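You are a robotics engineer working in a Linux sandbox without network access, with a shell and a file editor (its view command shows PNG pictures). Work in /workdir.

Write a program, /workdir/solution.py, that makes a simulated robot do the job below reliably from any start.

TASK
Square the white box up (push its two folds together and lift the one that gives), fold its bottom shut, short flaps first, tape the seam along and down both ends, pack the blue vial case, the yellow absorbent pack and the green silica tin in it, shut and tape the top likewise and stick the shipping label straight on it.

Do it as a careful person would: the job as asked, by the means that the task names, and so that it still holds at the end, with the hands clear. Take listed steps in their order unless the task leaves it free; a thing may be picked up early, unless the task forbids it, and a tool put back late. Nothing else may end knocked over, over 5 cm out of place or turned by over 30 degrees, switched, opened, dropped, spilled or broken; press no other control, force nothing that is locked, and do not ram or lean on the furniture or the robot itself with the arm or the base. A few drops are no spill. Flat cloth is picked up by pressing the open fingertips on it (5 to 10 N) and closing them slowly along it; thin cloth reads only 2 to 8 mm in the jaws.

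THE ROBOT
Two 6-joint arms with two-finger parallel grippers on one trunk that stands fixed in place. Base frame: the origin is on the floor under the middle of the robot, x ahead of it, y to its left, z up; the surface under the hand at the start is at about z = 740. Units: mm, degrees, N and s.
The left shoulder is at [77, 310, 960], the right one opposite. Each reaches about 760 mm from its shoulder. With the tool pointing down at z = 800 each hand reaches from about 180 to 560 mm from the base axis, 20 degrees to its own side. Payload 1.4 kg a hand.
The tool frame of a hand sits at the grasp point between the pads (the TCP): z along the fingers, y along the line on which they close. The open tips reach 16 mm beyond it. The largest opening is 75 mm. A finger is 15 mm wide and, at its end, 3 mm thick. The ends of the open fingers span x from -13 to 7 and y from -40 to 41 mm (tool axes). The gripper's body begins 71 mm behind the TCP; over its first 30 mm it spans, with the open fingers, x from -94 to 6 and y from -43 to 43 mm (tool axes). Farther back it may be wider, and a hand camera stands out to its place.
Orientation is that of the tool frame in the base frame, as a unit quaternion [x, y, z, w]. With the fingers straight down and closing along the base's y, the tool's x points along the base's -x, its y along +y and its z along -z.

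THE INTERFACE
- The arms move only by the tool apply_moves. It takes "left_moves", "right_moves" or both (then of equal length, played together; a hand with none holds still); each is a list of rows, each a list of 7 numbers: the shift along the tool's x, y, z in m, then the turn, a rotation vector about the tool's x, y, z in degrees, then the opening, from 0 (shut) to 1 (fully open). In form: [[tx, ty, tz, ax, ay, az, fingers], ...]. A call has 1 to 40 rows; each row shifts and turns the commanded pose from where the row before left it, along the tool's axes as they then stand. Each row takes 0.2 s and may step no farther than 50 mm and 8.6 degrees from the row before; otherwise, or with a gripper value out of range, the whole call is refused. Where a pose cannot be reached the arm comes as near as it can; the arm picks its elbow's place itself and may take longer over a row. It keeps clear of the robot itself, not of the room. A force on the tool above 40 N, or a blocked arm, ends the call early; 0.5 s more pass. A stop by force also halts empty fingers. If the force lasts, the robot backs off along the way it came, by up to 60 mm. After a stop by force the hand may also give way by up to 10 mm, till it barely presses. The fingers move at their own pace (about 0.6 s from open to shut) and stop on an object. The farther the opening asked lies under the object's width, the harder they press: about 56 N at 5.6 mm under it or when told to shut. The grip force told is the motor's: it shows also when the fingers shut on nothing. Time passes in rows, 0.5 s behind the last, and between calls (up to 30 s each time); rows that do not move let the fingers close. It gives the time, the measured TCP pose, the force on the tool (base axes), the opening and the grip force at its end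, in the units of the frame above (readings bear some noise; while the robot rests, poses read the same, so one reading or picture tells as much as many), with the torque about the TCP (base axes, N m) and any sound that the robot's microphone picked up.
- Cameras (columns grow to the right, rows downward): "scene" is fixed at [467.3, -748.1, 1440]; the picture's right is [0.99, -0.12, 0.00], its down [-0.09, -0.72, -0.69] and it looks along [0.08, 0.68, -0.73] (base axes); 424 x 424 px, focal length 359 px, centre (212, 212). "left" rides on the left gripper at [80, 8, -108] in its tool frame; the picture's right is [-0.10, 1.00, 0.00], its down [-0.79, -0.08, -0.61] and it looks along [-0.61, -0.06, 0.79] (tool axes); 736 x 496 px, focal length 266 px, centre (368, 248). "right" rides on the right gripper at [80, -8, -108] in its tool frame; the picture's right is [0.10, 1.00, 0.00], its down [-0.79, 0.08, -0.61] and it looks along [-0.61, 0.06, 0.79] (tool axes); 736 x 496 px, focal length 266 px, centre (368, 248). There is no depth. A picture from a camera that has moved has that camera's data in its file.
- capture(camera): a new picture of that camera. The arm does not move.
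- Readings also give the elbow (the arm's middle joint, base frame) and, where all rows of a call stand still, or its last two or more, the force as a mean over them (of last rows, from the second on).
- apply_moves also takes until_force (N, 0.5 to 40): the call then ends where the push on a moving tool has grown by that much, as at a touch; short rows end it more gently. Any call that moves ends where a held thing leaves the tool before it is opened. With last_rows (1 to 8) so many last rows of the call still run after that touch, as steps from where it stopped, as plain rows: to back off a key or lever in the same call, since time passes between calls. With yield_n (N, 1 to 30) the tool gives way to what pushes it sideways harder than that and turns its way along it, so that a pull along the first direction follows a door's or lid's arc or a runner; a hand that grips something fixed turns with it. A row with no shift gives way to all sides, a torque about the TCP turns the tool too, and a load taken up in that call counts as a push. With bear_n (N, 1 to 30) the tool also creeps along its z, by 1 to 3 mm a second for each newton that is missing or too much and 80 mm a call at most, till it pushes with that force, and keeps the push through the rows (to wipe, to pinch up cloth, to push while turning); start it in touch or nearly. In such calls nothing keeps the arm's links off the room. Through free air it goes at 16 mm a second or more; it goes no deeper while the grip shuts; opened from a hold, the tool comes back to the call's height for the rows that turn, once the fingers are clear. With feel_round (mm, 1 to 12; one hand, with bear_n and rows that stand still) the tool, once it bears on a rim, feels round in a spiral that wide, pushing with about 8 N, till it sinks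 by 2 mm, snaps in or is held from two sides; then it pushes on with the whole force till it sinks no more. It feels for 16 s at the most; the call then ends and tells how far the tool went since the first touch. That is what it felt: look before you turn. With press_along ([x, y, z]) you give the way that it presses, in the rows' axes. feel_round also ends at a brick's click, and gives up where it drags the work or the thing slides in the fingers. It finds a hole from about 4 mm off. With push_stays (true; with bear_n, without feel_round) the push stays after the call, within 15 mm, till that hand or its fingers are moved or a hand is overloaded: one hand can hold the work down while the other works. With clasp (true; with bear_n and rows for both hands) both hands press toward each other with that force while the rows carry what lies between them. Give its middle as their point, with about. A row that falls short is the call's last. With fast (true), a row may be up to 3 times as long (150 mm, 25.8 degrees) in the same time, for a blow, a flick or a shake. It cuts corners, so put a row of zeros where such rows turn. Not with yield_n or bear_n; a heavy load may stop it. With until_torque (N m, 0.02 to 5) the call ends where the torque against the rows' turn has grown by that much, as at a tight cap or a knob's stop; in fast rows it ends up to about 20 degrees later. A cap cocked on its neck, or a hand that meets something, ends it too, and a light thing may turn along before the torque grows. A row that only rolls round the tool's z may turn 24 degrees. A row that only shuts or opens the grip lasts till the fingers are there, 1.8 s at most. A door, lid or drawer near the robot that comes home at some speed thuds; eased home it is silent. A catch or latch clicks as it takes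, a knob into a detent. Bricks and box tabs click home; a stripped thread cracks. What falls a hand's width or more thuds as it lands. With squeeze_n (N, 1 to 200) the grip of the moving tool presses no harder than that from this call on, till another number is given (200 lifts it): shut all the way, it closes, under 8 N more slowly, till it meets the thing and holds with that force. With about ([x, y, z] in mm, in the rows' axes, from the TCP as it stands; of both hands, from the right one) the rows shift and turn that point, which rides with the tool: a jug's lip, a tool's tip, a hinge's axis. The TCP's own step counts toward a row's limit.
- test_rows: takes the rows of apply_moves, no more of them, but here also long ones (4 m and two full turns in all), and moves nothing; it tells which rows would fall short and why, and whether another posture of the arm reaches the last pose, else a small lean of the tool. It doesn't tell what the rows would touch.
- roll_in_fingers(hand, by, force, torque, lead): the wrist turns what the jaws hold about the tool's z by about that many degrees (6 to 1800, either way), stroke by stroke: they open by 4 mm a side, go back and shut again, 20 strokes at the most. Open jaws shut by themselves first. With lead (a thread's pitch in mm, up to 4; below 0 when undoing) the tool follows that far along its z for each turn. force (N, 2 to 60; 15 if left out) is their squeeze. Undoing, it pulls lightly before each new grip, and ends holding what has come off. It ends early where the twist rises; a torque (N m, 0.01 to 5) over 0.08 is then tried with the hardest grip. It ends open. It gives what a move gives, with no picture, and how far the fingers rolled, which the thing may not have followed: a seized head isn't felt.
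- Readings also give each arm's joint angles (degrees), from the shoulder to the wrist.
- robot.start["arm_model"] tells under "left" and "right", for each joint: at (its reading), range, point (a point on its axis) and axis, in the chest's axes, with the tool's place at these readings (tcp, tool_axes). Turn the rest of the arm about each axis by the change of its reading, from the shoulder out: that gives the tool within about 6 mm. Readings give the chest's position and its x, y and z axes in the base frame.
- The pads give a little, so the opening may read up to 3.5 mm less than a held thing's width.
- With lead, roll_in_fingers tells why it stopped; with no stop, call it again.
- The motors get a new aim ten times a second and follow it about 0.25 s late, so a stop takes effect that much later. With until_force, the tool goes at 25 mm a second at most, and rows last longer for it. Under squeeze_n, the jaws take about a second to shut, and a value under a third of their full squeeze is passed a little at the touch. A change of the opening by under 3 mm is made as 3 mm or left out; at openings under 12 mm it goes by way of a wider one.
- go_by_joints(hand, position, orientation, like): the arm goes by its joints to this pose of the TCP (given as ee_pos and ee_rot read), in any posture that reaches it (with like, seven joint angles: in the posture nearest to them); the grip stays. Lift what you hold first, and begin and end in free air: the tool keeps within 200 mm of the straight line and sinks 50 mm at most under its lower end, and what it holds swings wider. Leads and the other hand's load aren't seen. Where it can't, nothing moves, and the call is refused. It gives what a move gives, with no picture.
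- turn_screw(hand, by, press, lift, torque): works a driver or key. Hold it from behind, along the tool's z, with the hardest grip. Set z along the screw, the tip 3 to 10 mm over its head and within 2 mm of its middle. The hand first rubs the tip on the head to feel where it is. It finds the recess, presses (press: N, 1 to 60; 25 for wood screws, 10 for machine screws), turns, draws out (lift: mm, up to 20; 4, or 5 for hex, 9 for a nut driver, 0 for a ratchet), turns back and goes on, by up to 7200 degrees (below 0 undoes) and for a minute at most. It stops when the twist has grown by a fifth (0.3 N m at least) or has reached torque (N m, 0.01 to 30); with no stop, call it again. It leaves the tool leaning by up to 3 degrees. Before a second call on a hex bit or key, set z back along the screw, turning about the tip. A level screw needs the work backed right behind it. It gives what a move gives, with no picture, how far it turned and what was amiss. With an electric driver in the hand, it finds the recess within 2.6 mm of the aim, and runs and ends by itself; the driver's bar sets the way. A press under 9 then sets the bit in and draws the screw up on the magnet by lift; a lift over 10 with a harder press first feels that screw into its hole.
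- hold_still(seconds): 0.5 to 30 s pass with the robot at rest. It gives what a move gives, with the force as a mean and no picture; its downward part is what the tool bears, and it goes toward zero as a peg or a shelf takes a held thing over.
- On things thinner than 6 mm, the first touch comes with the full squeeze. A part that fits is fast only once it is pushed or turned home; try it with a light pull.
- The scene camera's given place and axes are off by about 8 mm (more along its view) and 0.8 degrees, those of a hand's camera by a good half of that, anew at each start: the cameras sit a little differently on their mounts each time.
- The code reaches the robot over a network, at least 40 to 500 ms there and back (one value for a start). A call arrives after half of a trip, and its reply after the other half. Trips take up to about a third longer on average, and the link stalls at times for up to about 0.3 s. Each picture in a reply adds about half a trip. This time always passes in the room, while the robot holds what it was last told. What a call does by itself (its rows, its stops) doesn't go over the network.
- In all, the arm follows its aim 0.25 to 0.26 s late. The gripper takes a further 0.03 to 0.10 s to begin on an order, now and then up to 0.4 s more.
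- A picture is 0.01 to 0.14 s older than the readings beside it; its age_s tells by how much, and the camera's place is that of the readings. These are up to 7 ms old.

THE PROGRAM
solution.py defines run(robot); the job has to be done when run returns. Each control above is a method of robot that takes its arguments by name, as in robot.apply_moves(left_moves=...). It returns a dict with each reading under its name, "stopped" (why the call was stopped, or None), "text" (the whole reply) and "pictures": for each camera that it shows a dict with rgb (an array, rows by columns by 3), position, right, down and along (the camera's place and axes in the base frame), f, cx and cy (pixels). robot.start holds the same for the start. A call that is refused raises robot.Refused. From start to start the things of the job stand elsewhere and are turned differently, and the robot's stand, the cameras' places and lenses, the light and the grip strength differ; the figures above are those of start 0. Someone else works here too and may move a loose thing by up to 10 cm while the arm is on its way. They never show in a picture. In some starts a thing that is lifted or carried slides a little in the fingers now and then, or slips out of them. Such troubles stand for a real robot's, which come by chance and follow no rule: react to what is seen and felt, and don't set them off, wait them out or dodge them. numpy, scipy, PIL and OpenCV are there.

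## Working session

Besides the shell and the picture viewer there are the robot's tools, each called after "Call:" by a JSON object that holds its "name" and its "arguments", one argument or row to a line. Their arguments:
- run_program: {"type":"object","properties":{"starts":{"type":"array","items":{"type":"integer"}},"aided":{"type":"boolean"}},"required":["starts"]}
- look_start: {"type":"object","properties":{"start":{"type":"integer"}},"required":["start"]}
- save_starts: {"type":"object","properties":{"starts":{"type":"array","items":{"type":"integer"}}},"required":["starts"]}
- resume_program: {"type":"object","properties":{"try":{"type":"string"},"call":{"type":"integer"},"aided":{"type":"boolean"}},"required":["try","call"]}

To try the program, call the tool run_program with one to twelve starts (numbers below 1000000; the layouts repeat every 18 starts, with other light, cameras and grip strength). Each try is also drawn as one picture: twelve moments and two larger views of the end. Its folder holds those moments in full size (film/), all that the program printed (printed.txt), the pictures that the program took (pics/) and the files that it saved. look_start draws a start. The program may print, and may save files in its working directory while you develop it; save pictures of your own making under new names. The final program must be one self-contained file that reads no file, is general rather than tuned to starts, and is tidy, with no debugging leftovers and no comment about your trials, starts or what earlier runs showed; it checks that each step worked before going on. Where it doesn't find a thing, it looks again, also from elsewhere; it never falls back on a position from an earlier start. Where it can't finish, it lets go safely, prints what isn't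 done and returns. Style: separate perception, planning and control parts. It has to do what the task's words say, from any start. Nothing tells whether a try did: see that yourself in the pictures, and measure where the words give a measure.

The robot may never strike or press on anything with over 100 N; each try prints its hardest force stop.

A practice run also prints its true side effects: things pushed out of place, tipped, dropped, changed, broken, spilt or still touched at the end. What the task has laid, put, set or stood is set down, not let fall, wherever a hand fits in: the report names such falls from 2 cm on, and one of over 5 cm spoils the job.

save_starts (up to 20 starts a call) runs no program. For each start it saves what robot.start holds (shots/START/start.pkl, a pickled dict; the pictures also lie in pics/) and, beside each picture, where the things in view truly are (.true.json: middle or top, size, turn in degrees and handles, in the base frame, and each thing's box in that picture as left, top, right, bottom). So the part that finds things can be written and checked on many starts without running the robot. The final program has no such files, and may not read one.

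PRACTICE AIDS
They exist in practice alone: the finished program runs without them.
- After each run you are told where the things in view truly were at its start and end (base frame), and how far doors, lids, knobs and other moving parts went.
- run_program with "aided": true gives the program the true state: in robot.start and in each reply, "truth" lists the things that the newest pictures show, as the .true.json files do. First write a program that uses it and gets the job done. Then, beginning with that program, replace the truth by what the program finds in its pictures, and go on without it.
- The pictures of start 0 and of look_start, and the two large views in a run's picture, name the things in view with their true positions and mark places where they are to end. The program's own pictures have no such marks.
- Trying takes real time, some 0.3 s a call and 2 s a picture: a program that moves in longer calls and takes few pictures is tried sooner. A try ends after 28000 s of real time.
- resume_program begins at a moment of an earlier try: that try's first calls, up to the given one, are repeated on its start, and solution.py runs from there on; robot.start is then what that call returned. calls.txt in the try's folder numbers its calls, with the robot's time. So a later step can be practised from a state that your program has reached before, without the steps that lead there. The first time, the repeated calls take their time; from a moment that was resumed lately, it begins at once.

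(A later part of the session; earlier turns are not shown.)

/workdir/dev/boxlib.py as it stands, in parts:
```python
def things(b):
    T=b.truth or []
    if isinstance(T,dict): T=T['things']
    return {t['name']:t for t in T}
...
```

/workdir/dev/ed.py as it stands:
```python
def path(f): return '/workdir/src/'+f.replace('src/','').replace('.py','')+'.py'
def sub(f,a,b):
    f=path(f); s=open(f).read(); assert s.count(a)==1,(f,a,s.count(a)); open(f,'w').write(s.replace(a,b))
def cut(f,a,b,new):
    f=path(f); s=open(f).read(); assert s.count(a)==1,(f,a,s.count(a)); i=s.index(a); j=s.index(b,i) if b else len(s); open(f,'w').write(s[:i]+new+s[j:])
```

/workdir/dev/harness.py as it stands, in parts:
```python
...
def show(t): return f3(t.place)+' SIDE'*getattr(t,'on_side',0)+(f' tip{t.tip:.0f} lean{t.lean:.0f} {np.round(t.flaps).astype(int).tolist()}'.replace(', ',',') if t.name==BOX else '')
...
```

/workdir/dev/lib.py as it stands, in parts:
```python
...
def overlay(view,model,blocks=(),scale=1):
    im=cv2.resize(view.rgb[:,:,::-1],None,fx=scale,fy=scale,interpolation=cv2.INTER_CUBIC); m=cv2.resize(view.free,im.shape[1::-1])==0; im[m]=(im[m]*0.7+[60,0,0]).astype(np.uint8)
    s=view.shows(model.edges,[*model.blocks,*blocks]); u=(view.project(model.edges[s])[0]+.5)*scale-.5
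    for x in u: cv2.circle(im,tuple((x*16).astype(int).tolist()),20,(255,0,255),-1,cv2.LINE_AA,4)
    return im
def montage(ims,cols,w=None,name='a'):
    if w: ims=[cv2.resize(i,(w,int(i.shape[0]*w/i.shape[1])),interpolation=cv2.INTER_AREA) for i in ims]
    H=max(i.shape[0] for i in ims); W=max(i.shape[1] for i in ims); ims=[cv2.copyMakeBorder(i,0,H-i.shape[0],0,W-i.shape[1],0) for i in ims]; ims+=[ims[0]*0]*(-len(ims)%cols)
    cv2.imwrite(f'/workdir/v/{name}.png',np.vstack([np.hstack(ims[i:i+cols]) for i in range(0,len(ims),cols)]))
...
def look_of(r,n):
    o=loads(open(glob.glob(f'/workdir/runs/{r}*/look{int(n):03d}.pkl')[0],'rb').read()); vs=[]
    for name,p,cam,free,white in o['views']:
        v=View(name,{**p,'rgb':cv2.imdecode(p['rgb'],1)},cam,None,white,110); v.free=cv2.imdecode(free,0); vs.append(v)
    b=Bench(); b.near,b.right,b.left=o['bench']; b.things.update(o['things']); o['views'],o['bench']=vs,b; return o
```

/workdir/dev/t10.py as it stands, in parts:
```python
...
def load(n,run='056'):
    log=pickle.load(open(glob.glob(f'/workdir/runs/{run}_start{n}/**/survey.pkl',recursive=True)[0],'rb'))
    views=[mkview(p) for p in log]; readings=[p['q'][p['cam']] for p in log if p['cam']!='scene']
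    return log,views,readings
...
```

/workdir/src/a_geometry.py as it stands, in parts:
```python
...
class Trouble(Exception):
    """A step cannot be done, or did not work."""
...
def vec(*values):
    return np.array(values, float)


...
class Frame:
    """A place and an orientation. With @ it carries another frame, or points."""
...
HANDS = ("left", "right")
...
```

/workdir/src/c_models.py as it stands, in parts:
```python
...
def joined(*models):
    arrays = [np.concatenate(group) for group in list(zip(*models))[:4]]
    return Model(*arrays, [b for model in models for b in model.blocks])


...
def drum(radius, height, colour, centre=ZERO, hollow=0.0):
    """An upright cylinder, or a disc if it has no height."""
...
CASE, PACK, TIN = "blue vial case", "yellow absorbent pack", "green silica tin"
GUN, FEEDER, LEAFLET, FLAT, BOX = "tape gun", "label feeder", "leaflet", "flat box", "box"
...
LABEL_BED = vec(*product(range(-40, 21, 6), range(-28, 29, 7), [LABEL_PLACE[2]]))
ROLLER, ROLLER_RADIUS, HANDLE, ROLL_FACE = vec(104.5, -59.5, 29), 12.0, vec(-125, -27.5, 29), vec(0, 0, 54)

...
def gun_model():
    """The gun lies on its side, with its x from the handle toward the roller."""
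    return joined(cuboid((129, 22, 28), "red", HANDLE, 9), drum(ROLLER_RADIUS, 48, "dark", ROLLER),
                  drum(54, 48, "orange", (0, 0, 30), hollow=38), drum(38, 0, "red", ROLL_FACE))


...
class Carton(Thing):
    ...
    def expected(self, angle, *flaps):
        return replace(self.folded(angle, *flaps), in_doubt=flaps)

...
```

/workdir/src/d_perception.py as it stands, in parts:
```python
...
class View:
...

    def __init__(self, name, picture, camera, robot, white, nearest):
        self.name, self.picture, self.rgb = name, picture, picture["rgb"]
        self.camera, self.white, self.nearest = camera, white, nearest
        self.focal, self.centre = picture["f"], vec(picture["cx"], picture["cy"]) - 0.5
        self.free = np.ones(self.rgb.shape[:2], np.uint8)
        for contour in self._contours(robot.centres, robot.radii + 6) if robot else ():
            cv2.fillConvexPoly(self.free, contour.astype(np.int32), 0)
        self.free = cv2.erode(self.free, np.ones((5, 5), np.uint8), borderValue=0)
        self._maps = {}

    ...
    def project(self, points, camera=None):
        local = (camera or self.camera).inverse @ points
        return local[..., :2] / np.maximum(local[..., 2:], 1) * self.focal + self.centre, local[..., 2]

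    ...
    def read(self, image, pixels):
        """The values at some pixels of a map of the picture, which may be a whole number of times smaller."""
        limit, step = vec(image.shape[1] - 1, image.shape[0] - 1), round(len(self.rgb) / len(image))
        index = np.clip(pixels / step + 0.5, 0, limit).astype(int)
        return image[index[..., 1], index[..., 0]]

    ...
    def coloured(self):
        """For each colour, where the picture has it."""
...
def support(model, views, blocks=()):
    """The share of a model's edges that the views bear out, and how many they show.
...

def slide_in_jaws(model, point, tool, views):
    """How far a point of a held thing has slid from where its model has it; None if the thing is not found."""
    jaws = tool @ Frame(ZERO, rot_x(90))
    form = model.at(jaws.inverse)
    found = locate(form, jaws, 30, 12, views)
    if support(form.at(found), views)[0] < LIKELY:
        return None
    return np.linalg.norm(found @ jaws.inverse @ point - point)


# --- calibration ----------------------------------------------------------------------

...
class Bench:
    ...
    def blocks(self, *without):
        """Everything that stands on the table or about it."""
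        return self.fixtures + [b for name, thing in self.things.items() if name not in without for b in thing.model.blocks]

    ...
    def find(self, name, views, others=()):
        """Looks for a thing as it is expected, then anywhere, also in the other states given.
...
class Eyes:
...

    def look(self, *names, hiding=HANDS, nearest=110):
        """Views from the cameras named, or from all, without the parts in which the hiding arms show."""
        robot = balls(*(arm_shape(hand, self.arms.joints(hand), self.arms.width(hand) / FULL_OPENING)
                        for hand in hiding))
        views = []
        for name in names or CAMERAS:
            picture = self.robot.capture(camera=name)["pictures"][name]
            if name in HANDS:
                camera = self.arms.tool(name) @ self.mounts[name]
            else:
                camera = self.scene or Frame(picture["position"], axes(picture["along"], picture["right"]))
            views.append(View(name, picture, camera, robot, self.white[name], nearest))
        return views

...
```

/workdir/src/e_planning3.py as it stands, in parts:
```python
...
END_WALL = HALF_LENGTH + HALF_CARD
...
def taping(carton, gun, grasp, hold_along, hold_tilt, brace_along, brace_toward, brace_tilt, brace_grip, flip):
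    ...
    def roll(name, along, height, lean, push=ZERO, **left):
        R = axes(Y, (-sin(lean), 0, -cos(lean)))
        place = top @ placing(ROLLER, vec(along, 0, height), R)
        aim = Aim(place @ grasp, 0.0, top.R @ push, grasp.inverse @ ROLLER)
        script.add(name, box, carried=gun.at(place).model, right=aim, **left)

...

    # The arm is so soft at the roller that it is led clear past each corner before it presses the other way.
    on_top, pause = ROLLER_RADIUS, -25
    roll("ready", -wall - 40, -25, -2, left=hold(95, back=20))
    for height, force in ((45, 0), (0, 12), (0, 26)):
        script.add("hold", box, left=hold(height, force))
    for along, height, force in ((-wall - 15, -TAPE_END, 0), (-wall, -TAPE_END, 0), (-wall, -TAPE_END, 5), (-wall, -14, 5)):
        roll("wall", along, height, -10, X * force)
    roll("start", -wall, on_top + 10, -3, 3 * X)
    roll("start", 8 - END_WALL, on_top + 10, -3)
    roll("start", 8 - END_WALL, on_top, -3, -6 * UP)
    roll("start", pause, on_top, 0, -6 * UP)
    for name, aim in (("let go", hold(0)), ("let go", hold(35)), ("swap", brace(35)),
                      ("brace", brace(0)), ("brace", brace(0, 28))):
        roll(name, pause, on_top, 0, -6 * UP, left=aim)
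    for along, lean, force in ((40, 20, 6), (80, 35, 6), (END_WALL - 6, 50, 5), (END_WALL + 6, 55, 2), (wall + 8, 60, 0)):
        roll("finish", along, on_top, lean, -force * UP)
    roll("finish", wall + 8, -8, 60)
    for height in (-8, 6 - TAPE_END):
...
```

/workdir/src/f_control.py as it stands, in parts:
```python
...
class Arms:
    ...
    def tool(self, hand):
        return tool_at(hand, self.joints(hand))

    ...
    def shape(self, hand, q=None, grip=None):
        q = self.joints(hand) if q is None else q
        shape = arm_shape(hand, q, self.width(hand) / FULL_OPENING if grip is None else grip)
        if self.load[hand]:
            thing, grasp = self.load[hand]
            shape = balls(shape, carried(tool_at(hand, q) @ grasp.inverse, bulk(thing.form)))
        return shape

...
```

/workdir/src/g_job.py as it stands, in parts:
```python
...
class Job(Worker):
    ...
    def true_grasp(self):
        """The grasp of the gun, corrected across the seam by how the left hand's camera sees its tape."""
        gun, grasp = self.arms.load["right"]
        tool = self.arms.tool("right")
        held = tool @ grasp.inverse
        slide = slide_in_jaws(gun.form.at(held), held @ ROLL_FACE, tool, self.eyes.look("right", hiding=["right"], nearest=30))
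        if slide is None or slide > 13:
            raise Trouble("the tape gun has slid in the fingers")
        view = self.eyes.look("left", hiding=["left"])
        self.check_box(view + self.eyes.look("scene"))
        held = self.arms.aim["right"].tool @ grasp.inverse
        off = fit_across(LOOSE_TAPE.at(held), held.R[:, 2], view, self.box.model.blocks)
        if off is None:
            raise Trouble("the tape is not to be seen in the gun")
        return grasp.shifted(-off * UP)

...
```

View /workdir/v/a.png

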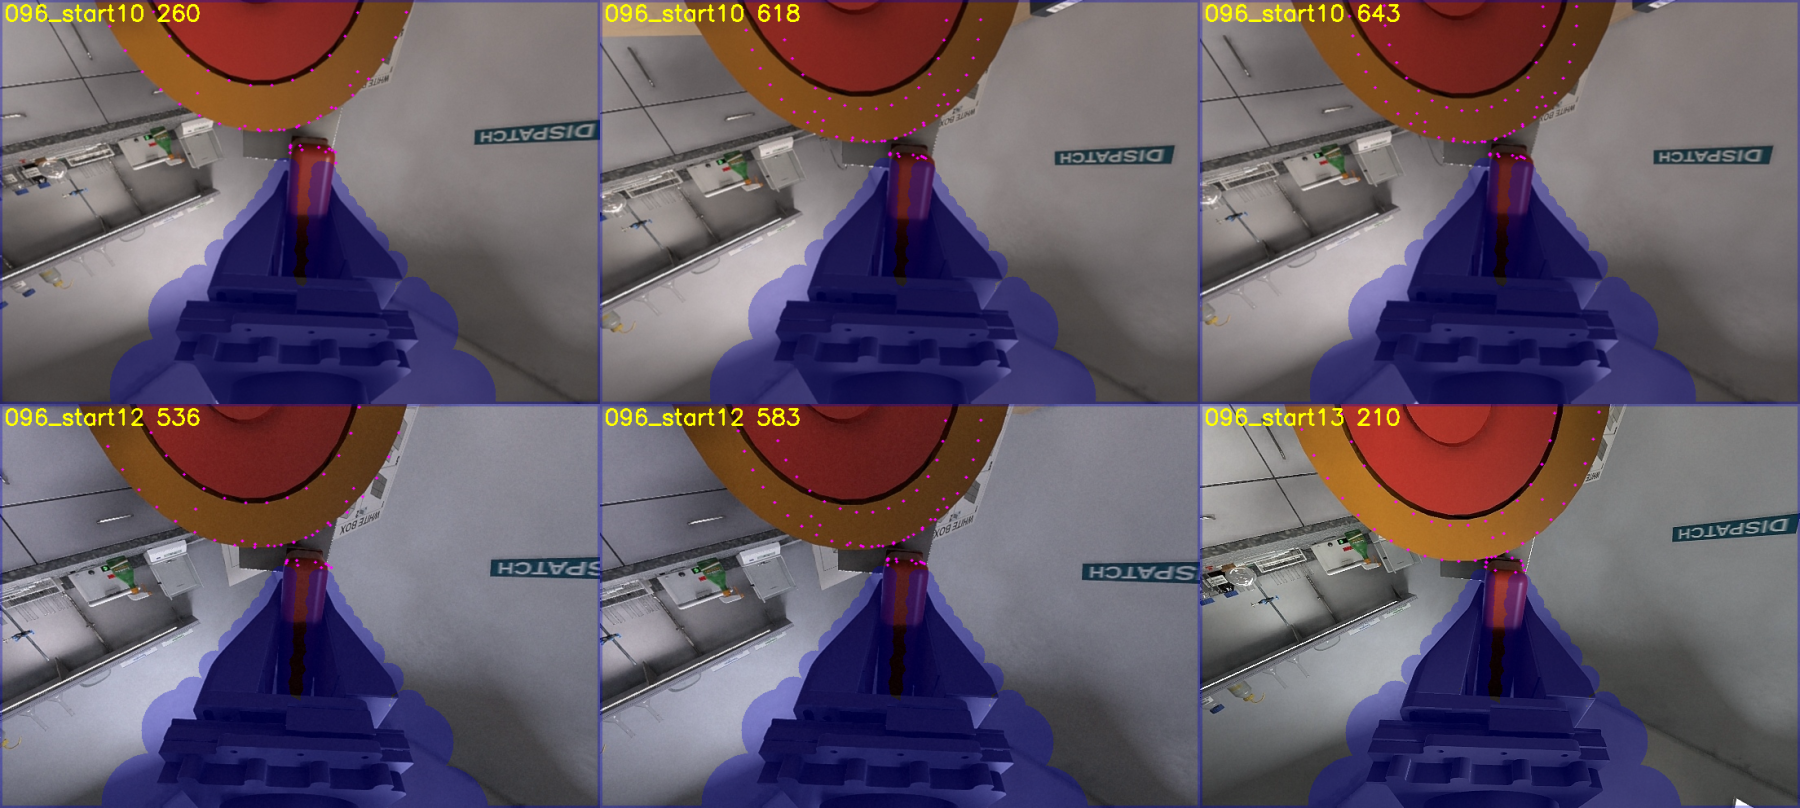

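```bash
cd /workdir && export OMP_NUM_THREADS=1; cat > dev/t.py <<'E'
import sys; sys.path.insert(0,'dev')
from lib import *
import re
def hub(view, face, radius):
    rims = cv2.findContours(view.coloured["red"].astype(np.uint8), cv2.RETR_EXTERNAL, cv2.CHAIN_APPROX_NONE)[0]
    rim = cv2.convexHull(max(rims, key=cv2.contourArea))[:, 0]
    rim = rim[rim[:, 1] > 6]
    eye = face.inverse @ view.camera
    rays = view.rays(rim) @ eye.R.T
    points = (eye.p - rays * eye.p[2] / rays[:, 2:])[:, :2]
    *middle, rest = np.linalg.lstsq(np.column_stack([2 * points, np.ones(len(points))]), (points ** 2).sum(1), rcond=None)[0]
    r = np.sqrt(rest + np.dot(middle, middle))
    return eye.p + (vec(*middle, 0) - eye.p) * radius / r, r, len(rim), (np.linalg.norm(points-middle,axis=1)-r).std()
for f in sorted(glob.glob('runs/09[0-6]*/log.txt')):
    r=f.split('/')[1]
    for n,val in re.findall(r'\[(\d+)\] slide_in_jaws (\S+)',open(f).read()):
        o=look_of(r,n); v=o['views'][0]; g,gr=o['load']['right']; tool=o['tools']['right']; held=tool@gr.inverse
        print(r,n,val[:4],*[np.round(x,1) for x in hub(v,held@Frame(ROLL_FACE),36)])
E
python dev/t.py; grep -l "slid" runs/0[89]*/log.txt | head -20; ls dev/*.py | tr '\n' ' '
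```

```text
096_start10 260 5.28 [ 3.7 -1.3  3.1] 37.2 25 0.2
096_start10 345 1.84 [-2.  -1.5  4. ] 37.6 29 0.1
096_start10 618 None [-0.1 -1.4  6.4] 38.7 24 0.2
096_start10 643 None [-0.5 -1.6  3.4] 37.4 24 0.2
096_start10 668 2.47 [ 1.2 -1.4  4.5] 37.8 26 0.2
096_start11 232 2.28 [ 1.2 -1.4  5.6] 38.3 31 0.1
096_start11 522 2.86 [-0.6 -1.7  4.5] 37.8 34 0.1
096_start12 214 5.83 [ 2.9 -0.5  1.3] 36.5 29 0.1
096_start12 536 None [1.1 0.2 2.7] 37.1 26 0.2
096_start12 583 None [0.5 0.3 5. ] 38.1 26 0.2
096_start12 630 4.46 [ 2.4 -0.2  6.7] 38.9 30 0.2
096_start13 210 None [-1.7 -2.6  1.9] 36.8 35 0.2
096_start13 235 None [ 0.1 -2.7  5. ] 38.1 32 0.2
096_start13 260 1.84 [-0.1 -1.7  3. ] 37.2 32 0.2
096_start13 538 None [-0.  -2.2  7. ] 38.9 31 0.3
096_start13 585 0.97 [-0.2 -1.6  2.1] 36.8 28 0.2
096_start14 229 0.34 [-1.2 -0.9  3. ] 37.2 31 0.1
096_start14 502 5.70 [ 2.1 -1.5  3.5] 37.5 26 0.1
096_start15 227 5.12 [ 0.8 -1.6  4. ] 37.6 33 0.1
096_start15 484 2.93 [ 1.  -1.   1.8] 36.7 30 0.1
096_start16 213 2.25 [-3.2 -1.2  3.3] 37.3 32 0.1
096_start16 240 1.44 [-1.5 -1.1  3.8] 37.5 37 0.1
096_start16 267 3.72 [-0.3 -1.2  5. ] 38.0 35 0.1
096_start8 192 5.72 [ 1.4 -1.7  4. ] 37.5 29 0.2
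096_start8 770 7.58 [ 0.7 -2.   1.3] 36.5 33 0.2
runs/096_start10/log.txt
runs/096_start11/log.txt
runs/096_start12/log.txt
runs/096_start13/log.txt
runs/096_start14/log.txt
runs/096_start15/log.txt
runs/096_start16/log.txt
runs/096_start8/log.txt
dev/boxlib.py dev/cal_test.py dev/calba.py dev/calba2.py dev/calba3.py dev/calfit.py dev/cam.py dev/camerr.py dev/collect.py dev/crop.py dev/dry.py dev/drystubs.py dev/dryx.py dev/e1.py dev/e10.py dev/e11.py dev/e2.py dev/e3.py dev/e4.py dev/e5.py dev/e6.py dev/e7.py dev/e8.py dev/e9.py dev/ed.py dev/ends.py dev/fake.py dev/fitkin.py dev/geo.py dev/gunlib.py dev/gunortho.py dev/harness.py dev/kin.py dev/layouts.py dev/lib.py dev/lib0.py dev/m.py dev/mem.py dev/mk.py dev/ortho.py dev/pick_poses.py dev/rel.py dev/search1.py dev/search2.py dev/search3.py dev/shifts.py dev/stiff.py dev/t.py dev/t1.py dev/t10.py dev/t11.py dev/t12.py dev/t13.py dev/t14.py dev/t15.py dev/t16.py dev/t2.py dev/t3.py dev/t4.py dev/t5.py dev/t6.py dev/t7.py dev/t8.py dev/t9.py dev/tapes.py dev/top.py dev/tp.py dev/two.py dev/view.py dev/vl.py dev/win.py dev/x0.py dev/x1.py dev/x2.py 
```

```bash
cd /workdir && export OMP_NUM_THREADS=1; cat > dev/t.py <<'E'
from ed import *
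cut('src/d_perception.py','def slide_in_jaws(','# --- calibration','''def slide_in_jaws(hub, view):
    """How far the red hub of the tape gun is seen to lie from the frame in which it is expected."""
    patches = cv2.findContours(view.coloured["red"].astype(np.uint8), cv2.RETR_EXTERNAL, cv2.CHAIN_APPROX_NONE)[0]
    if not patches:
        return np.inf
    rim, eye = cv2.convexHull(max(patches, key=cv2.contourArea))[:, 0], hub.inverse @ view.camera
    rays = view.rays(rim[rim[:, 1] > 6]) @ eye.R.T
    if len(rays) < 8:
        return np.inf
    x, y, _ = (eye.p - rays * eye.p[2] / rays[:, 2:]).T
    a, b, c = np.linalg.lstsq(np.column_stack([2 * x, 2 * y, 1 + 0 * x]), x * x + y * y, rcond=None)[0]
    return np.linalg.norm(eye.p + (vec(a, b, 0) - eye.p) * HUB_RADIUS / np.sqrt(a * a + b * b + c))


''')
sub('src/c_models.py','ROLLER, ROLLER_RADIUS, HANDLE, ROLL_FACE = vec(104.5, -59.5, 29), 12.0, vec(-125, -27.5, 29), vec(0, 0, 54)',
 'ROLLER, ROLLER_RADIUS, HANDLE = vec(104.5, -59.5, 29), 12.0, vec(-125, -27.5, 29)\nHUB, HUB_RADIUS = vec(0, 0, 54), 37.5')
sub('src/c_models.py','drum(38, 0, "red", ROLL_FACE)','drum(HUB_RADIUS, 0, "red", HUB)')
cut('src/g_job.py','''        gun, grasp = self.arms.load["right"]
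        tool = self.arms.tool("right")''','''            raise Trouble("the tape gun has slid''','''        grasp = self.arms.load["right"].grasp
        if slide_in_jaws(self.arms.tool("right") @ grasp.inverse @ Frame(HUB), *self.eyes.look("right")) > 11:
''')
sub('src/d_perception.py','hiding=HANDS, nearest=110):','hiding=HANDS):')
sub('src/d_perception.py','self.white[name], nearest))','self.white[name]))')
sub('src/d_perception.py','robot, white, nearest):','robot, white, nearest=110):')
E
cat dev/ed.py; PYTHONPATH=dev python dev/t.py; grep -n "def true_grasp" -A16 src/g_job.py; grep -n "slide_in" dev/dry*.py;  grep -n "\[26[0-9]\]" runs/096_start10*/log.txt | cut -c1-150; awk '$1>=262 && $1<=272' runs/096_start10*/moves.txt | cut -c1-250;  awk '$1>=347 && $1<=351' runs/096_start10*/moves.txt | cut -c1-250; grep -n "\[3[45][0-9]\]" runs/096_start10*/log.txt | cut -c1-150
```

```text
def path(f): return '/workdir/src/'+f.replace('src/','').replace('.py','')+'.py'
def sub(f,a,b):
    f=path(f); s=open(f).read(); assert s.count(a)==1,(f,a,s.count(a)); open(f,'w').write(s.replace(a,b))
def cut(f,a,b,new):
    f=path(f); s=open(f).read(); assert s.count(a)==1,(f,a,s.count(a)); i=s.index(a); j=s.index(b,i) if b else len(s); open(f,'w').write(s[:i]+new+s[j:])
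394:    def true_grasp(self):
395-        """The grasp of the gun, corrected across the seam by how the left hand's camera sees its tape."""
396-        grasp = self.arms.load["right"].grasp
397-        if slide_in_jaws(self.arms.tool("right") @ grasp.inverse @ Frame(HUB), *self.eyes.look("right")) > 11:
398-            raise Trouble("the tape gun has slid in the fingers")
399-        view = self.eyes.look("left", hiding=["left"])
400-        self.check_box(view + self.eyes.look("scene"))
401-        held = self.arms.aim["right"].tool @ grasp.inverse
402-        off = fit_across(LOOSE_TAPE.at(held), held.R[:, 2], view, self.box.model.blocks)
403-        if off is None:
404-            raise Trouble("the tape is not to be seen in the gun")
405-        return grasp.shifted(-off * UP)
406-
407-    def tape(self):
408-        gun, grasp = self.arms.load["right"]
409-        recipe = taping.given(**self.planner(self.box, gun).plan(taping.given(grasp=grasp).here()).values)
410-        self.travel(**recipe(self.box, gun, grasp=grasp)["ready"][0].aims)
dev/drystubs.py:15:slide_in_jaws=lambda *a:0
76:  [260] slide_in_jaws 5.281245871293039
77:  [262] box (477,-206,129) tip0 lean0 [90,90,48,48] T (472,-218,126) z866 tip180 wall90 bb48 rb87 fb48 lb87 3s
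78:  [262] fit_across 0
81:  [266] heard rip stopped None
82:  [269] heard snap stopped None
263 tape 1r | l at [413 -128 1014] off [-1.5 -1.3 1.3] 1d ask [0 0 0] push [-1 1 -1] F [-3 4 -3] w 74.9 | r at [582 -334 894] off [-0.9 -2.8 3.3] 1d ask [0 0 0] push [4 4 0] F [-2 2 -4] w 21.7
264 tape 31r | l at [426 -143 919] off [-3.7 1.2 -8.2] 2d ask [0 0 -26] push [-1 3 -20] F [-1 1 28] w 74.5
265 tape 26r | r at [557 -303 905] off [-5.1 1.8 1.9] 1d ask [-3 4 0] push [0 5 2] F [-3 1 -6] w 21.7
268 withdraw 2r | l at [424 -146 915] off [4.2 -4.6 14. ] 2d ask [0 0 0] push [2 -3 -9] F [-4 4 10] w 74.9
269 withdraw 11r | l at [395 -108 979] off [1.1 -2.6 -1.7] 0d ask [0 0 0] push [-1 2 3] F [2 -3 1] w 74.9
270 put_back 28r | l at [319 222 984] off [-2.6 1.1 -0.7] 0d ask [0 0 0] push [1 -1 -2] F [2 -1 1] w 74.9 | r at [513 -522 807] off [0.5 -0.1 2.2] 1d ask [0 0 0] push [1 2 3] F [-7 6 -4] w 21.7
271 put_down 12r | r at [513 -522 747] off [-0.2 1.6 3.7] 0d ask [0 0 0] push [1 3 2] F [1 -2 -2] w 21.7
272 put_down 2r | r at [513 -522 747] off [1.1 0.3 2.6] 0d ask [0 0 0] push [0 1 -2] F [0 0 0] w 52.8
348 tape 2r | l at [394 -141 1014] off [0. 0.2 2.7] 0d ask [0 0 0] push [1 -1 -2] F [-4 4 -3] w 74.9 | r at [556 -354 894] off [-0.4 0.6 -2.1] 0d ask [0 0 0] push [0 -1 5] F [5 -4 -2] w 21.7
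349 tape 31r | l at [406 -157 919] off [-4.7 3.8 -7.8] 2d ask [0 0 -26] push [0 2 -22] F [0 -1 25] w 74.5
350 tape 26r | r at [532 -322 905] off [-4.4 9.6 -0.6] 1d ask [-3 4 0] push [-7 -4 8] F [3 -2 -6] w 21.7
111:  [340] pe gun (528,-431,62) T (519,-445,60) z769 0s
113:  [345] slide_in_jaws 1.8493556030289342
114:  [347] box (455,-222,127) tip0 lean0 [90,90,56,52] T (450,-232,124) z866 tip180 wall90 bb52 rb87 fb53 lb87 3s
115:  [347] fit_across -3
116:  [350] heard rip stopped None
117:  [351] heard rip, rip stopped None
118:  [352] heard rip, rip stopped None
119:  [353] heard rip stopped None
120:  [356] heard rip, rip, rip, rip stopped None
121:  [357] heard rip, rip, rip stopped None
122:  [358] heard rip, rip stopped None
123:  [359] heard snap stopped None
```

```bash
cd /workdir && cat > dev/t.py <<'E'
from ed import *
sub('src/e_planning3.py','''    roll("start", -wall, on_top + 10, -3, 3 * X)
    roll("start", 8 - END_WALL, on_top + 10, -3)
''','''    roll("wall", -wall, on_top + 10, -3, 3 * X)
    roll("wall", 8 - END_WALL, on_top + 10, -3)
''')
E
PYTHONPATH=dev python dev/t.py; grep -n "fell short" -B22 -A3 runs/096_start12*/log.txt | cut -c1-260; awk '$1>=638 && $1<=644' runs/096_start12*/moves.txt | cut -c1-250; echo; grep -n "FAIL" -B6 -A5 runs/096_start11*/log.txt | cut -c1-170
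```

```text
209- shifting  w0.0 1s  
210-  [599] box (489,-189,128) tip0 lean0 [90,90,41,92] T (498,-189,128) z792 tip0 wall90 fb90 bb90 lt87 ft45 bt42 rt86 2s
211-  [606] box (496,-128,138) tip0 lean0 [90,90,93,89] T (506,-129,138) z792 tip0 wall90 fb90 bb90 rb90 lt87 ft45 bt47 rt87 2s
212- taping ->(492,-189,133) w3.6 4s  xtures/0@finish24=4
213- shifting  w0.0 0s  
214-  [610] box (497,-127,138) tip0 lean0 [90,90,85,91] T (506,-129,138) z792 tip0 wall90 fb90 bb90 rb90 lt87 ft45 bt47 rt87 2s
215-  [617] box (491,-187,130) tip0 lean0 [90,90,92,89] T (500,-186,129) z792 tip0 wall90 fb90 bb90 rb90 lt87 ft45 bt43 rt86 5s
216- taping  w5.6 4s  arms@finish21=6 held@finish18=4 xtures/0@finish24=4
217- taking_gun  w0.0 0s  
218-  [621] pe gun (519,-421,64) T (531,-423,64) z769 1s
219-  [625] pe gun (520,-418,65) T (531,-423,64) z769 0s
220- taping  w5.6 5s  arms@finish21=6 held@finish18=4 xtures/0@finish24=4
221-  [630] slide_in_jaws 4.468077345590939
222-  [632] box (484,-196,125) tip0 lean0 [90,90,49,39] T (496,-194,125) z792 tip0 wall90 rb90 lt87 ft42 bt47 rt87 2s
223-  [632] fit_across 8
224-  [635] heard rip, snap, rip stopped None
225-  [636] heard rip, rip, rip stopped None
226-  [637] heard rip stopped None
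227-  [640] heard rip stopped None
228-  [641] heard rip, rip, rip, rip stopped None
229-  [642] heard rip, rip, rip stopped None
230-  [643] TEXT right hand out of reach, approached as far as the arm can: row 5 (row 5: the arm would meet the other arm; short by 3.0 mm and 1.0 degrees)
231:A try failed, as an arm fell short of its aim.
232-== r644 call 644 t=1482
233-  [650] heard snap stopped None
234-  [657] box (486,-190,125) tip0 lean0 [90,90,57,88] T (496,-194,125) z792 tip0 wall90 bb90 lt90 ft90 bt90 rt90 2s
638 tape 14r | l at [445 -140 881] off [0.1 -1.9 1.8] 0d ask [0 0 0] push [0 0 -1] F [0 -1 0] w 74.7 | r at [498 -216 858] off [11.6 -3.6 2. ] 2d ask [0 0 -6] push [-4 -3 3] F [2 -1 3] w 21.9
639 tape 13r | l at [491 -116 887] off [-0. 0.1 2.6] 0d ask [0 0 0] push [0 -2 0] F [0 0 2] w 44.7
640 tape 15r | l at [491 -115 846] off [-3. 2.1 -12.4] 2d ask [0 0 -28] push [1 3 -24] F [-1 1 26] w 44.7 | r at [498 -216 858] off [11.6 -3.6 2. ] 2d ask [0 0 -6] push [-4 -3 3] F [1 -1 3] w 21.9
644 tape 108r | r at [412 -93 798] off [-1.5 2.8 47.9] 6d ask [3 -4 0] push [-1 0 3] F [0 2 -4] w 21.9

57- shifting  w0.8 0s  
58-  [190] pe gun (468,-475,83) T (507,-434,60) z769 1s
59-  [190] box (465,-209,126) tip0 lean2 [90,90,86,91] T (460,-220,123) z866 tip180 wall89 fb48 lb88 bb49 rb88 5s
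60-  [197] ca tin (360,-445,-0) T (344,-421,-85) z758 0s
61-  [197] box (450,-218,128) tip0 lean2 [90,90,89,88] T (445,-229,125) z866 tip180 wall89 fb44 lb87 bb48 rb87 5s
62- taping  w4.1 4s  arms@finish21=4 xtures/0@finish21=4
63: FAIL taking_gun (468,-475,83) marg1@ready0=39 xtures/0@take2=7
64- parking_gun  w7.0 2s  marg1@ready0=7
65-  [201] pe gun (517,-417,62) T (507,-434,60) z769 1s
66- parking_gun  w1.0 0s  
67-  [205] ca tin (353,-407,-4) T (344,-421,-85) z758 0s
68-  [205] pe gun (523,-416,61) T (507,-434,60) z769 0s
--
199-   put the tape gun back
200- returning_gun ->(480,-40,120) w0.0 0s  
201- shifting  w0.0 0s  
202-  [558] pe gun (480,-502,81) T (502,-435,61) z769 1s
203-  [558] box (492,-178,130) tip0 lean0 [90,90,90,90] T (488,-192,129) z792 tip0 wall90 fb90 bb90 rb90 lt90 ft90 bt90 rt90 1s
204-  [565] box (475,-36,120) tip0 lean0 [90,90,90,90] T (472,-46,119) z792 tip0 wall90 fb90 bb90 rb90 lt90 ft90 bt90 rt90 1s
205: FAIL returning_gun (480,-40,120) marg1@ready0=9
206-A try failed, as there is no room to work on the box.
207-== r565 call 565 t=1485
208-  [575] box (473,-35,119) tip0 lean0 [90,90,90,90] T (472,-46,119) z792 tip0 wall90 bb90 rb90 lt90 ft90 bt90 rt90 1s
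209: FAIL returning_gun (480,-40,120) marg1@ready0=9
210-A try failed, as there is no room to work on the box.
211-== r575 call 575 t=1506
212-  [585] pe gun (512,-425,62) T (502,-435,61) z769 1s
213-  [585] box (472,-35,119) tip0 lean0 [90,90,90,90] T (472,-46,119) z792 tip0 wall90 bb90 lt90 ft90 bt90 rt90 1s
214- returning_gun  w0.0 0s  
```

```bash
cd /workdir && sed -n 1,22p runs/096_start10*/log.txt | cut -c1-200; awk '$1>=45 && $1<=100' runs/096_start10*/moves.txt | grep lift_fold | cut -c1-250
```

```text
== 0 call 0 t=0
   find the things
== 1 call 29 t=52
   square the box up
 opening  w2.4 3s ['pack'] 
 setting_aside  w0.1 0s  
  [47] t pack (400,501,28) T (421,481,-154) z755 0s
 opening  w2.4 0s  
  [51] at box (516,1,-19) T (519,-17,-21) 0s
A try failed, as the fold does not give.
== r71 call 71 t=154
  [81] at box (505,-15,-19) T  0s
 opening  w2.5 2s [' tin'] 
 setting_aside  w0.0 0s  
  [85] ca tin (427,-269,-0) T (420,-279,-77) z758 0s
  [89] ca tin (428,-269,-0) T (420,-279,-77) z758 0s
  [99] ca tin (431,-462,-0) T (417,-471,-77) z758 0s
 opening  w2.5 0s  
  [103] at box (508,-16,-19) T (509,-33,-21) 0s
  [116] box (522,32,70) tip90 lean6 [0,0,0,0] T (524,14,68) z818 tip90 wall83  2s
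== 2 call 116 t=243
   stand the box on end
53 lift_fold 12r | l at [578 184 743] off [-1.7 -1.3 1.2] 1d ask [0 0 -6] push [0 0 -7] F [-3 2 10] w 0.0 | r at [452 -188 741] off [-0.8 0.4 0.9] 0d ask [0 0 -4] push [2 1 -8] F [-1 1 2] w 74.9
54 lift_fold 13r | l at [578 184 743] off [-5.8 -10.3 2.7] 3d ask [-3 -9 -6] push [-2 -6 -5] F [4 5 6] w 0.0 | r at [459 -167 752] off [14. 28.6 15.4] 8d ask [3 9 0] push [-1 0 3] F [2 0 -1] w 74.9
55 lift_fold 5r | l at [578 184 743] off [-4.5 -4.5 1.5] 2d ask [0 0 -6] push [0 2 -6] F [-6 0 7] w 0.0 | r at [452 -188 780] off [1. 3.3 1.3] 0d ask [0 0 0] push [0 0 0] F [3 2 -1] w 74.9
56 lift_fold 18r | l at [578 184 743] off [-6.7 -11. 2.3] 3d ask [-3 -9 -6] push [-3 -5 -4] F [0 8 7] w 0.0 | r at [459 -167 749] off [-3. -1.8 -2.2] 1d ask [3 9 0] push [2 11 2] F [-4 -9 -1] w 74.9
57 lift_fold 8r | l at [578 184 743] off [-4.6 -5.9 1.2] 2d ask [0 0 -6] push [1 2 -5] F [2 0 8] w 0.0 | r at [456 -178 749] off [-3.5 -0.2 -1.3] 1d ask [0 0 0] push [1 0 0] F [3 2 -2] w 74.9
58 lift_fold 11r | l at [578 184 743] off [-7. -11.7 2.5] 3d ask [-3 -9 -6] push [-4 -4 -4] F [7 7 10] w 0.0 | r at [459 -167 754] off [13.2 29. 15.1] 8d ask [3 9 0] push [-1 -1 3] F [3 2 -1] w 74.9
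59 lift_fold 5r | l at [578 184 743] off [-4.6 -5.9 1.8] 2d ask [0 0 -6] push [1 2 -6] F [0 0 8] w 0.0 | r at [452 -188 780] off [0.2 0.4 -0.1] 1d ask [0 0 0] push [-1 -1 1] F [4 0 -2] w 74.9
60 lift_fold 17r | l at [578 184 743] off [-6.7 -11.5 2.1] 3d ask [-3 -9 -6] push [-2 -5 -4] F [5 8 8] w 0.0 | r at [459 -167 751] off [-3.2 -1.4 -0.8] 1d ask [3 9 0] push [5 11 -3] F [-3 -8 -2] w 74.9
61 lift_fold 8r | l at [578 184 743] off [-4.2 -5.7 1.6] 2d ask [0 0 -6] push [1 2 -6] F [2 1 9] w 0.0 | r at [456 -178 751] off [-2.5 -1.9 -1.7] 1d ask [0 0 0] push [0 0 1] F [2 1 -2] w 74.9
62 lift_fold 10r | l at [578 184 743] off [-7.7 -12.6 2.3] 3d ask [-3 -9 -6] push [-2 -5 -4] F [-3 7 9] w 0.0 | r at [459 -167 751] off [9.9 29.1 15.4] 8d ask [3 9 0] push [1 1 -2] F [2 -1 -1] w 74.9
63 lift_fold 5r | l at [578 184 743] off [-5.1 -6.2 1.9] 2d ask [0 0 -6] push [1 2 -6] F [0 0 8] w 0.0 | r at [452 -188 780] off [-1.8 2.9 0.4] 1d ask [0 0 0] push [0 -1 -1] F [2 0 -2] w 74.9
64 lift_fold 18r | l at [578 184 743] off [-7.7 -13. 2.5] 3d ask [-3 -9 -6] push [-2 -5 -4] F [1 6 7] w 0.0 | r at [459 -167 748] off [-3.1 -3.3 -2. ] 1d ask [3 9 0] push [4 11 0] F [-3 -8 -2] w 74.9
65 lift_fold 8r | l at [578 184 743] off [-5. -7.4 1.7] 2d ask [0 0 -6] push [1 3 -5] F [-2 0 6] w 0.0 | r at [456 -178 748] off [-1.8 -0.1 -2.6] 1d ask [0 0 0] push [-2 -2 6] F [2 1 -1] w 74.9
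66 lift_fold 10r | l at [578 184 743] off [-7.7 -14. 2.7] 4d ask [-3 -9 -6] push [-2 -4 -4] F [6 6 8] w 0.0 | r at [459 -167 752] off [10.5 27.9 15.3] 8d ask [3 9 0] push [2 2 -3] F [1 1 -2] w 74.9
67 lift_fold 5r | l at [578 184 743] off [-5.3 -7.1 1.8] 3d ask [0 0 -6] push [2 2 -6] F [-8 -1 8] w 0.0 | r at [452 -188 780] off [-2.7 1.6 -0.5] 1d ask [0 0 0] push [0 0 0] F [3 1 -1] w 74.9
68 lift_fold 18r | l at [578 184 743] off [-7.7 -13.4 2.9] 3d ask [-3 -9 -6] push [-3 -4 -4] F [4 5 5] w 0.0 | r at [459 -167 749] off [-5.4 -3.5 -3. ] 2d ask [3 9 0] push [4 11 0] F [-2 -8 0] w 74.9
69 lift_fold 8r | l at [578 184 743] off [-5.2 -6.2 1.5] 3d ask [0 0 -6] push [2 2 -6] F [-6 0 8] w 0.0 | r at [456 -178 749] off [-4.3 0.6 -1.4] 0d ask [0 0 0] push [0 0 0] F [3 0 -1] w 74.9
70 lift_fold 10r | l at [578 184 743] off [-9.1 -14. 2.3] 3d ask [-3 -9 -6] push [-3 -4 -3] F [-3 3 7] w 0.0 | r at [459 -167 752] off [10.2 28. 14.8] 8d ask [3 9 0] push [0 1 -2] F [1 0 -1] w 74.9
71 lift_fold 5r | l at [578 184 743] off [-6. -7.2 1.7] 3d ask [0 0 -6] push [1 3 -6] F [4 0 8] w 0.0 | r at [452 -188 780] off [-5. 2.4 -0.1] 1d ask [0 0 0] push [1 0 -3] F [0 -1 -1] w 74.9
```

```bash
cd /workdir && export OMP_NUM_THREADS=1; grep -h "heard.*snap" runs/09[0-6]*/log.txt | sed 's/.*heard//' | sort | uniq -c; grep -h "heard rip, snap, rip" -l runs/0[7-9]*/log.txt; cat > dev/reloc.py <<'E'
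import re,glob,sys,numpy as np
for f in sorted(sum((glob.glob(f'runs/{a}*/log.txt') for a in sys.argv[1:]),[])):
    for l in open(f):
        m=re.match(r'\s+\[(\d+)\] (.{3,6}) \((-?\d+),(-?\d+),(-?\d+)\).* T \((-?\d+),(-?\d+),(-?\d+)\)',l)
        if m:
            v=np.array(m.groups()[2:],float)
            if np.linalg.norm(v[:2]-v[3:5])>33: print(f[5:17],l.strip()[:110])
E
python dev/reloc.py 09
```

```text
      1  rip, rip, snap, rip stopped None
      1  rip, snap stopped None
     10  rip, snap, rip stopped None
      2  rip, snap, rip, rip stopped None
     21  snap stopped None
      1  snap, rip, rip stopped None
     11  snap, rip, snap stopped None
runs/090_start1/log.txt
runs/091_start0/log.txt
runs/091_start2/log.txt
runs/091_start3/log.txt
runs/091_start5/log.txt
runs/096_start10/log.txt
runs/096_start11/log.txt
runs/096_start12/log.txt
runs/096_start13/log.txt
runs/096_start14/log.txt
runs/096_start15/log.txt
runs/096_start8/log.txt
090_start3/l [63] t pack (572,531,50) T (543,507,-157) z755 0s
096_start10/ [199] ca tin (443,-499,-1) T (417,-471,-77) z758 0s
096_start10/ [288] ca tin (443,-500,71) T (417,-471,-77) z758 0s
096_start11/ [190] pe gun (468,-475,83) T (507,-434,60) z769 1s
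096_start11/ [450] pe gun (486,-520,80) T (505,-435,60) z769 1s
096_start11/ [558] pe gun (480,-502,81) T (502,-435,61) z769 1s
096_start15/ [181] ca tin (346,-455,1) T (345,-422,-90) z758 0s
096_start16/ [383] ca tin (399,-573,43) SIDE T (373,-490,-59) z758 1s
```

```bash
cd /workdir && export OMP_NUM_THREADS=1; grep -h -B1 -A12 "fit_across" runs/096_start14*/log.txt runs/096_start15*/log.txt runs/096_start13*/log.txt | grep -E "heard|fit_across" | sed 's/stopped None//' | tr '\n' ' ' | sed 's/ \+/ /g; s/\[[0-9]*\] fit_across/\n&/g'; echo; cat > dev/t.py <<'E'
import sys; sys.path.insert(0,'dev')
from lib import *
ims=[]
for r,n,name in (('090_start3',63,PACK),('096_start10',199,TIN),('096_start10',288,TIN),('096_start11',190,GUN),('096_start11',450,GUN),('096_start11',558,GUN),('096_start15',181,TIN),('096_start16',383,TIN)):
    o=look_of(r,n); b=o['bench']; vs=o['views']; old=b.things[name]; bl=b.blocks(name); s0=[support(old.model,[v],bl) for v in vs]; a=support(old.model,vs,bl)
    b.find(name,vs); new=b.things[name]; print(r,n,show(old),np.round(a,2).tolist(),np.round(s0,2).tolist(),'->',show(new),np.round(support(new.model,vs,bl),2).tolist(),np.round([support(new.model,[v],bl) for v in vs],2).tolist())
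    v=vs[int(np.argmax([s[1] for s in s0]))]; im=overlay(v,joined(old.model,new.model),bl); u=v.project(old.place.p)[0].astype(int); u=np.clip(u,[150,150],np.array(im.shape[1::-1])-150); ims.append(im[u[1]-150:u[1]+150,u[0]-150:u[0]+150])
montage(ims,4,420)
E
python dev/t.py
```

```text
 
[231] fit_across 0 [234] heard rip, rip [235] heard rip, rip, rip [236] heard rip, rip [240] heard rip, rip, rip, rip [241] heard rip, rip, rip [242] heard rip, rip [243] heard snap 
[504] fit_across 3 [507] heard rip, snap, rip [508] heard rip, rip, rip, rip [509] heard rip, rip [513] heard rip, rip, rip, rip [514] heard rip, rip, rip [515] heard rip, rip [516] heard snap, rip, snap 
[229] fit_across 1 [232] heard rip [233] heard rip, rip, rip, rip [234] heard rip, rip [238] heard rip, rip, rip, rip [239] heard rip, rip, rip [240] heard rip, rip [241] heard snap 
[486] fit_across -1 [489] heard rip, snap, rip [490] heard rip, rip [491] heard rip, rip [495] heard rip, rip, rip, rip, rip [496] heard rip, rip, rip [497] heard rip, rip [498] heard snap, rip, snap 
[262] fit_across -3 [265] heard rip, rip [266] heard rip [267] heard rip, rip [271] heard rip, rip, rip, rip [272] heard rip, rip, rip [273] heard rip, rip [274] heard snap 
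[587] fit_across -5 [590] heard rip, snap, rip, rip [591] heard rip [592] heard rip, rip [596] heard rip, rip, rip, rip [597] heard rip, rip, rip [598] heard rip, rip [599] heard snap, rip, snap 
090_start3 63 (556,504,23) [0.55, 45.0] [[0.21, 10.0], [0.56, 35.0], [0.0, 0.0]] -> (569,531,44) [0.85, 44.0] [[0.0, 0.0], [0.85, 44.0], [0.0, 0.0]]
096_start10 199 (431,-462,-0) [0.52, 30.0] [[0.52, 30.0], [0.0, 0.0], [0.0, 0.0]] -> (444,-500,0) [0.9, 30.0] [[0.9, 30.0], [0.0, 0.0], [0.0, 0.0]]
096_start10 288 (429,-458,71) [0.53, 30.0] [[0.53, 30.0], [0.0, 0.0], [0.0, 0.0]] -> (443,-500,70) [0.93, 30.0] [[0.93, 30.0], [0.0, 0.0], [0.0, 0.0]]
096_start11 190 (518,-424,62) [0.51, 70.0] [[0.61, 53.0], [0.12, 17.0], [0.0, 0.0]] -> (464,-483,85) [0.67, 98.0] [[0.7, 95.0], [0.0, 3.0], [0.0, 0.0]]
096_start11 450 (520,-428,62) [0.43, 76.0] [[0.43, 76.0], [0.0, 0.0], [0.0, 0.0]] -> (489,-516,81) [0.83, 111.0] [[0.83, 111.0], [0.0, 0.0], [0.0, 0.0]]
096_start11 558 (510,-427,62) [0.5, 89.0] [[0.5, 89.0], [0.0, 0.0], [0.0, 0.0]] -> (496,-458,72) [0.8, 97.0] [[0.8, 97.0], [0.0, 0.0], [0.0, 0.0]]
096_start15 181 (340,-430,0) [0.56, 31.0] [[0.56, 31.0], [0.0, 0.0], [0.0, 0.0]] -> (346,-455,1) [0.98, 31.0] [[0.98, 31.0], [0.0, 0.0], [0.0, 0.0]]
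096_start16 383 (383,-489,0) [0.52, 37.0] [[0.42, 30.0], [0.0, 0.0], [0.27, 7.0]] -> (409,-566,54) SIDE [0.8, 41.0] [[0.8, 41.0], [0.0, 0.0], [0.0, 0.0]]
```

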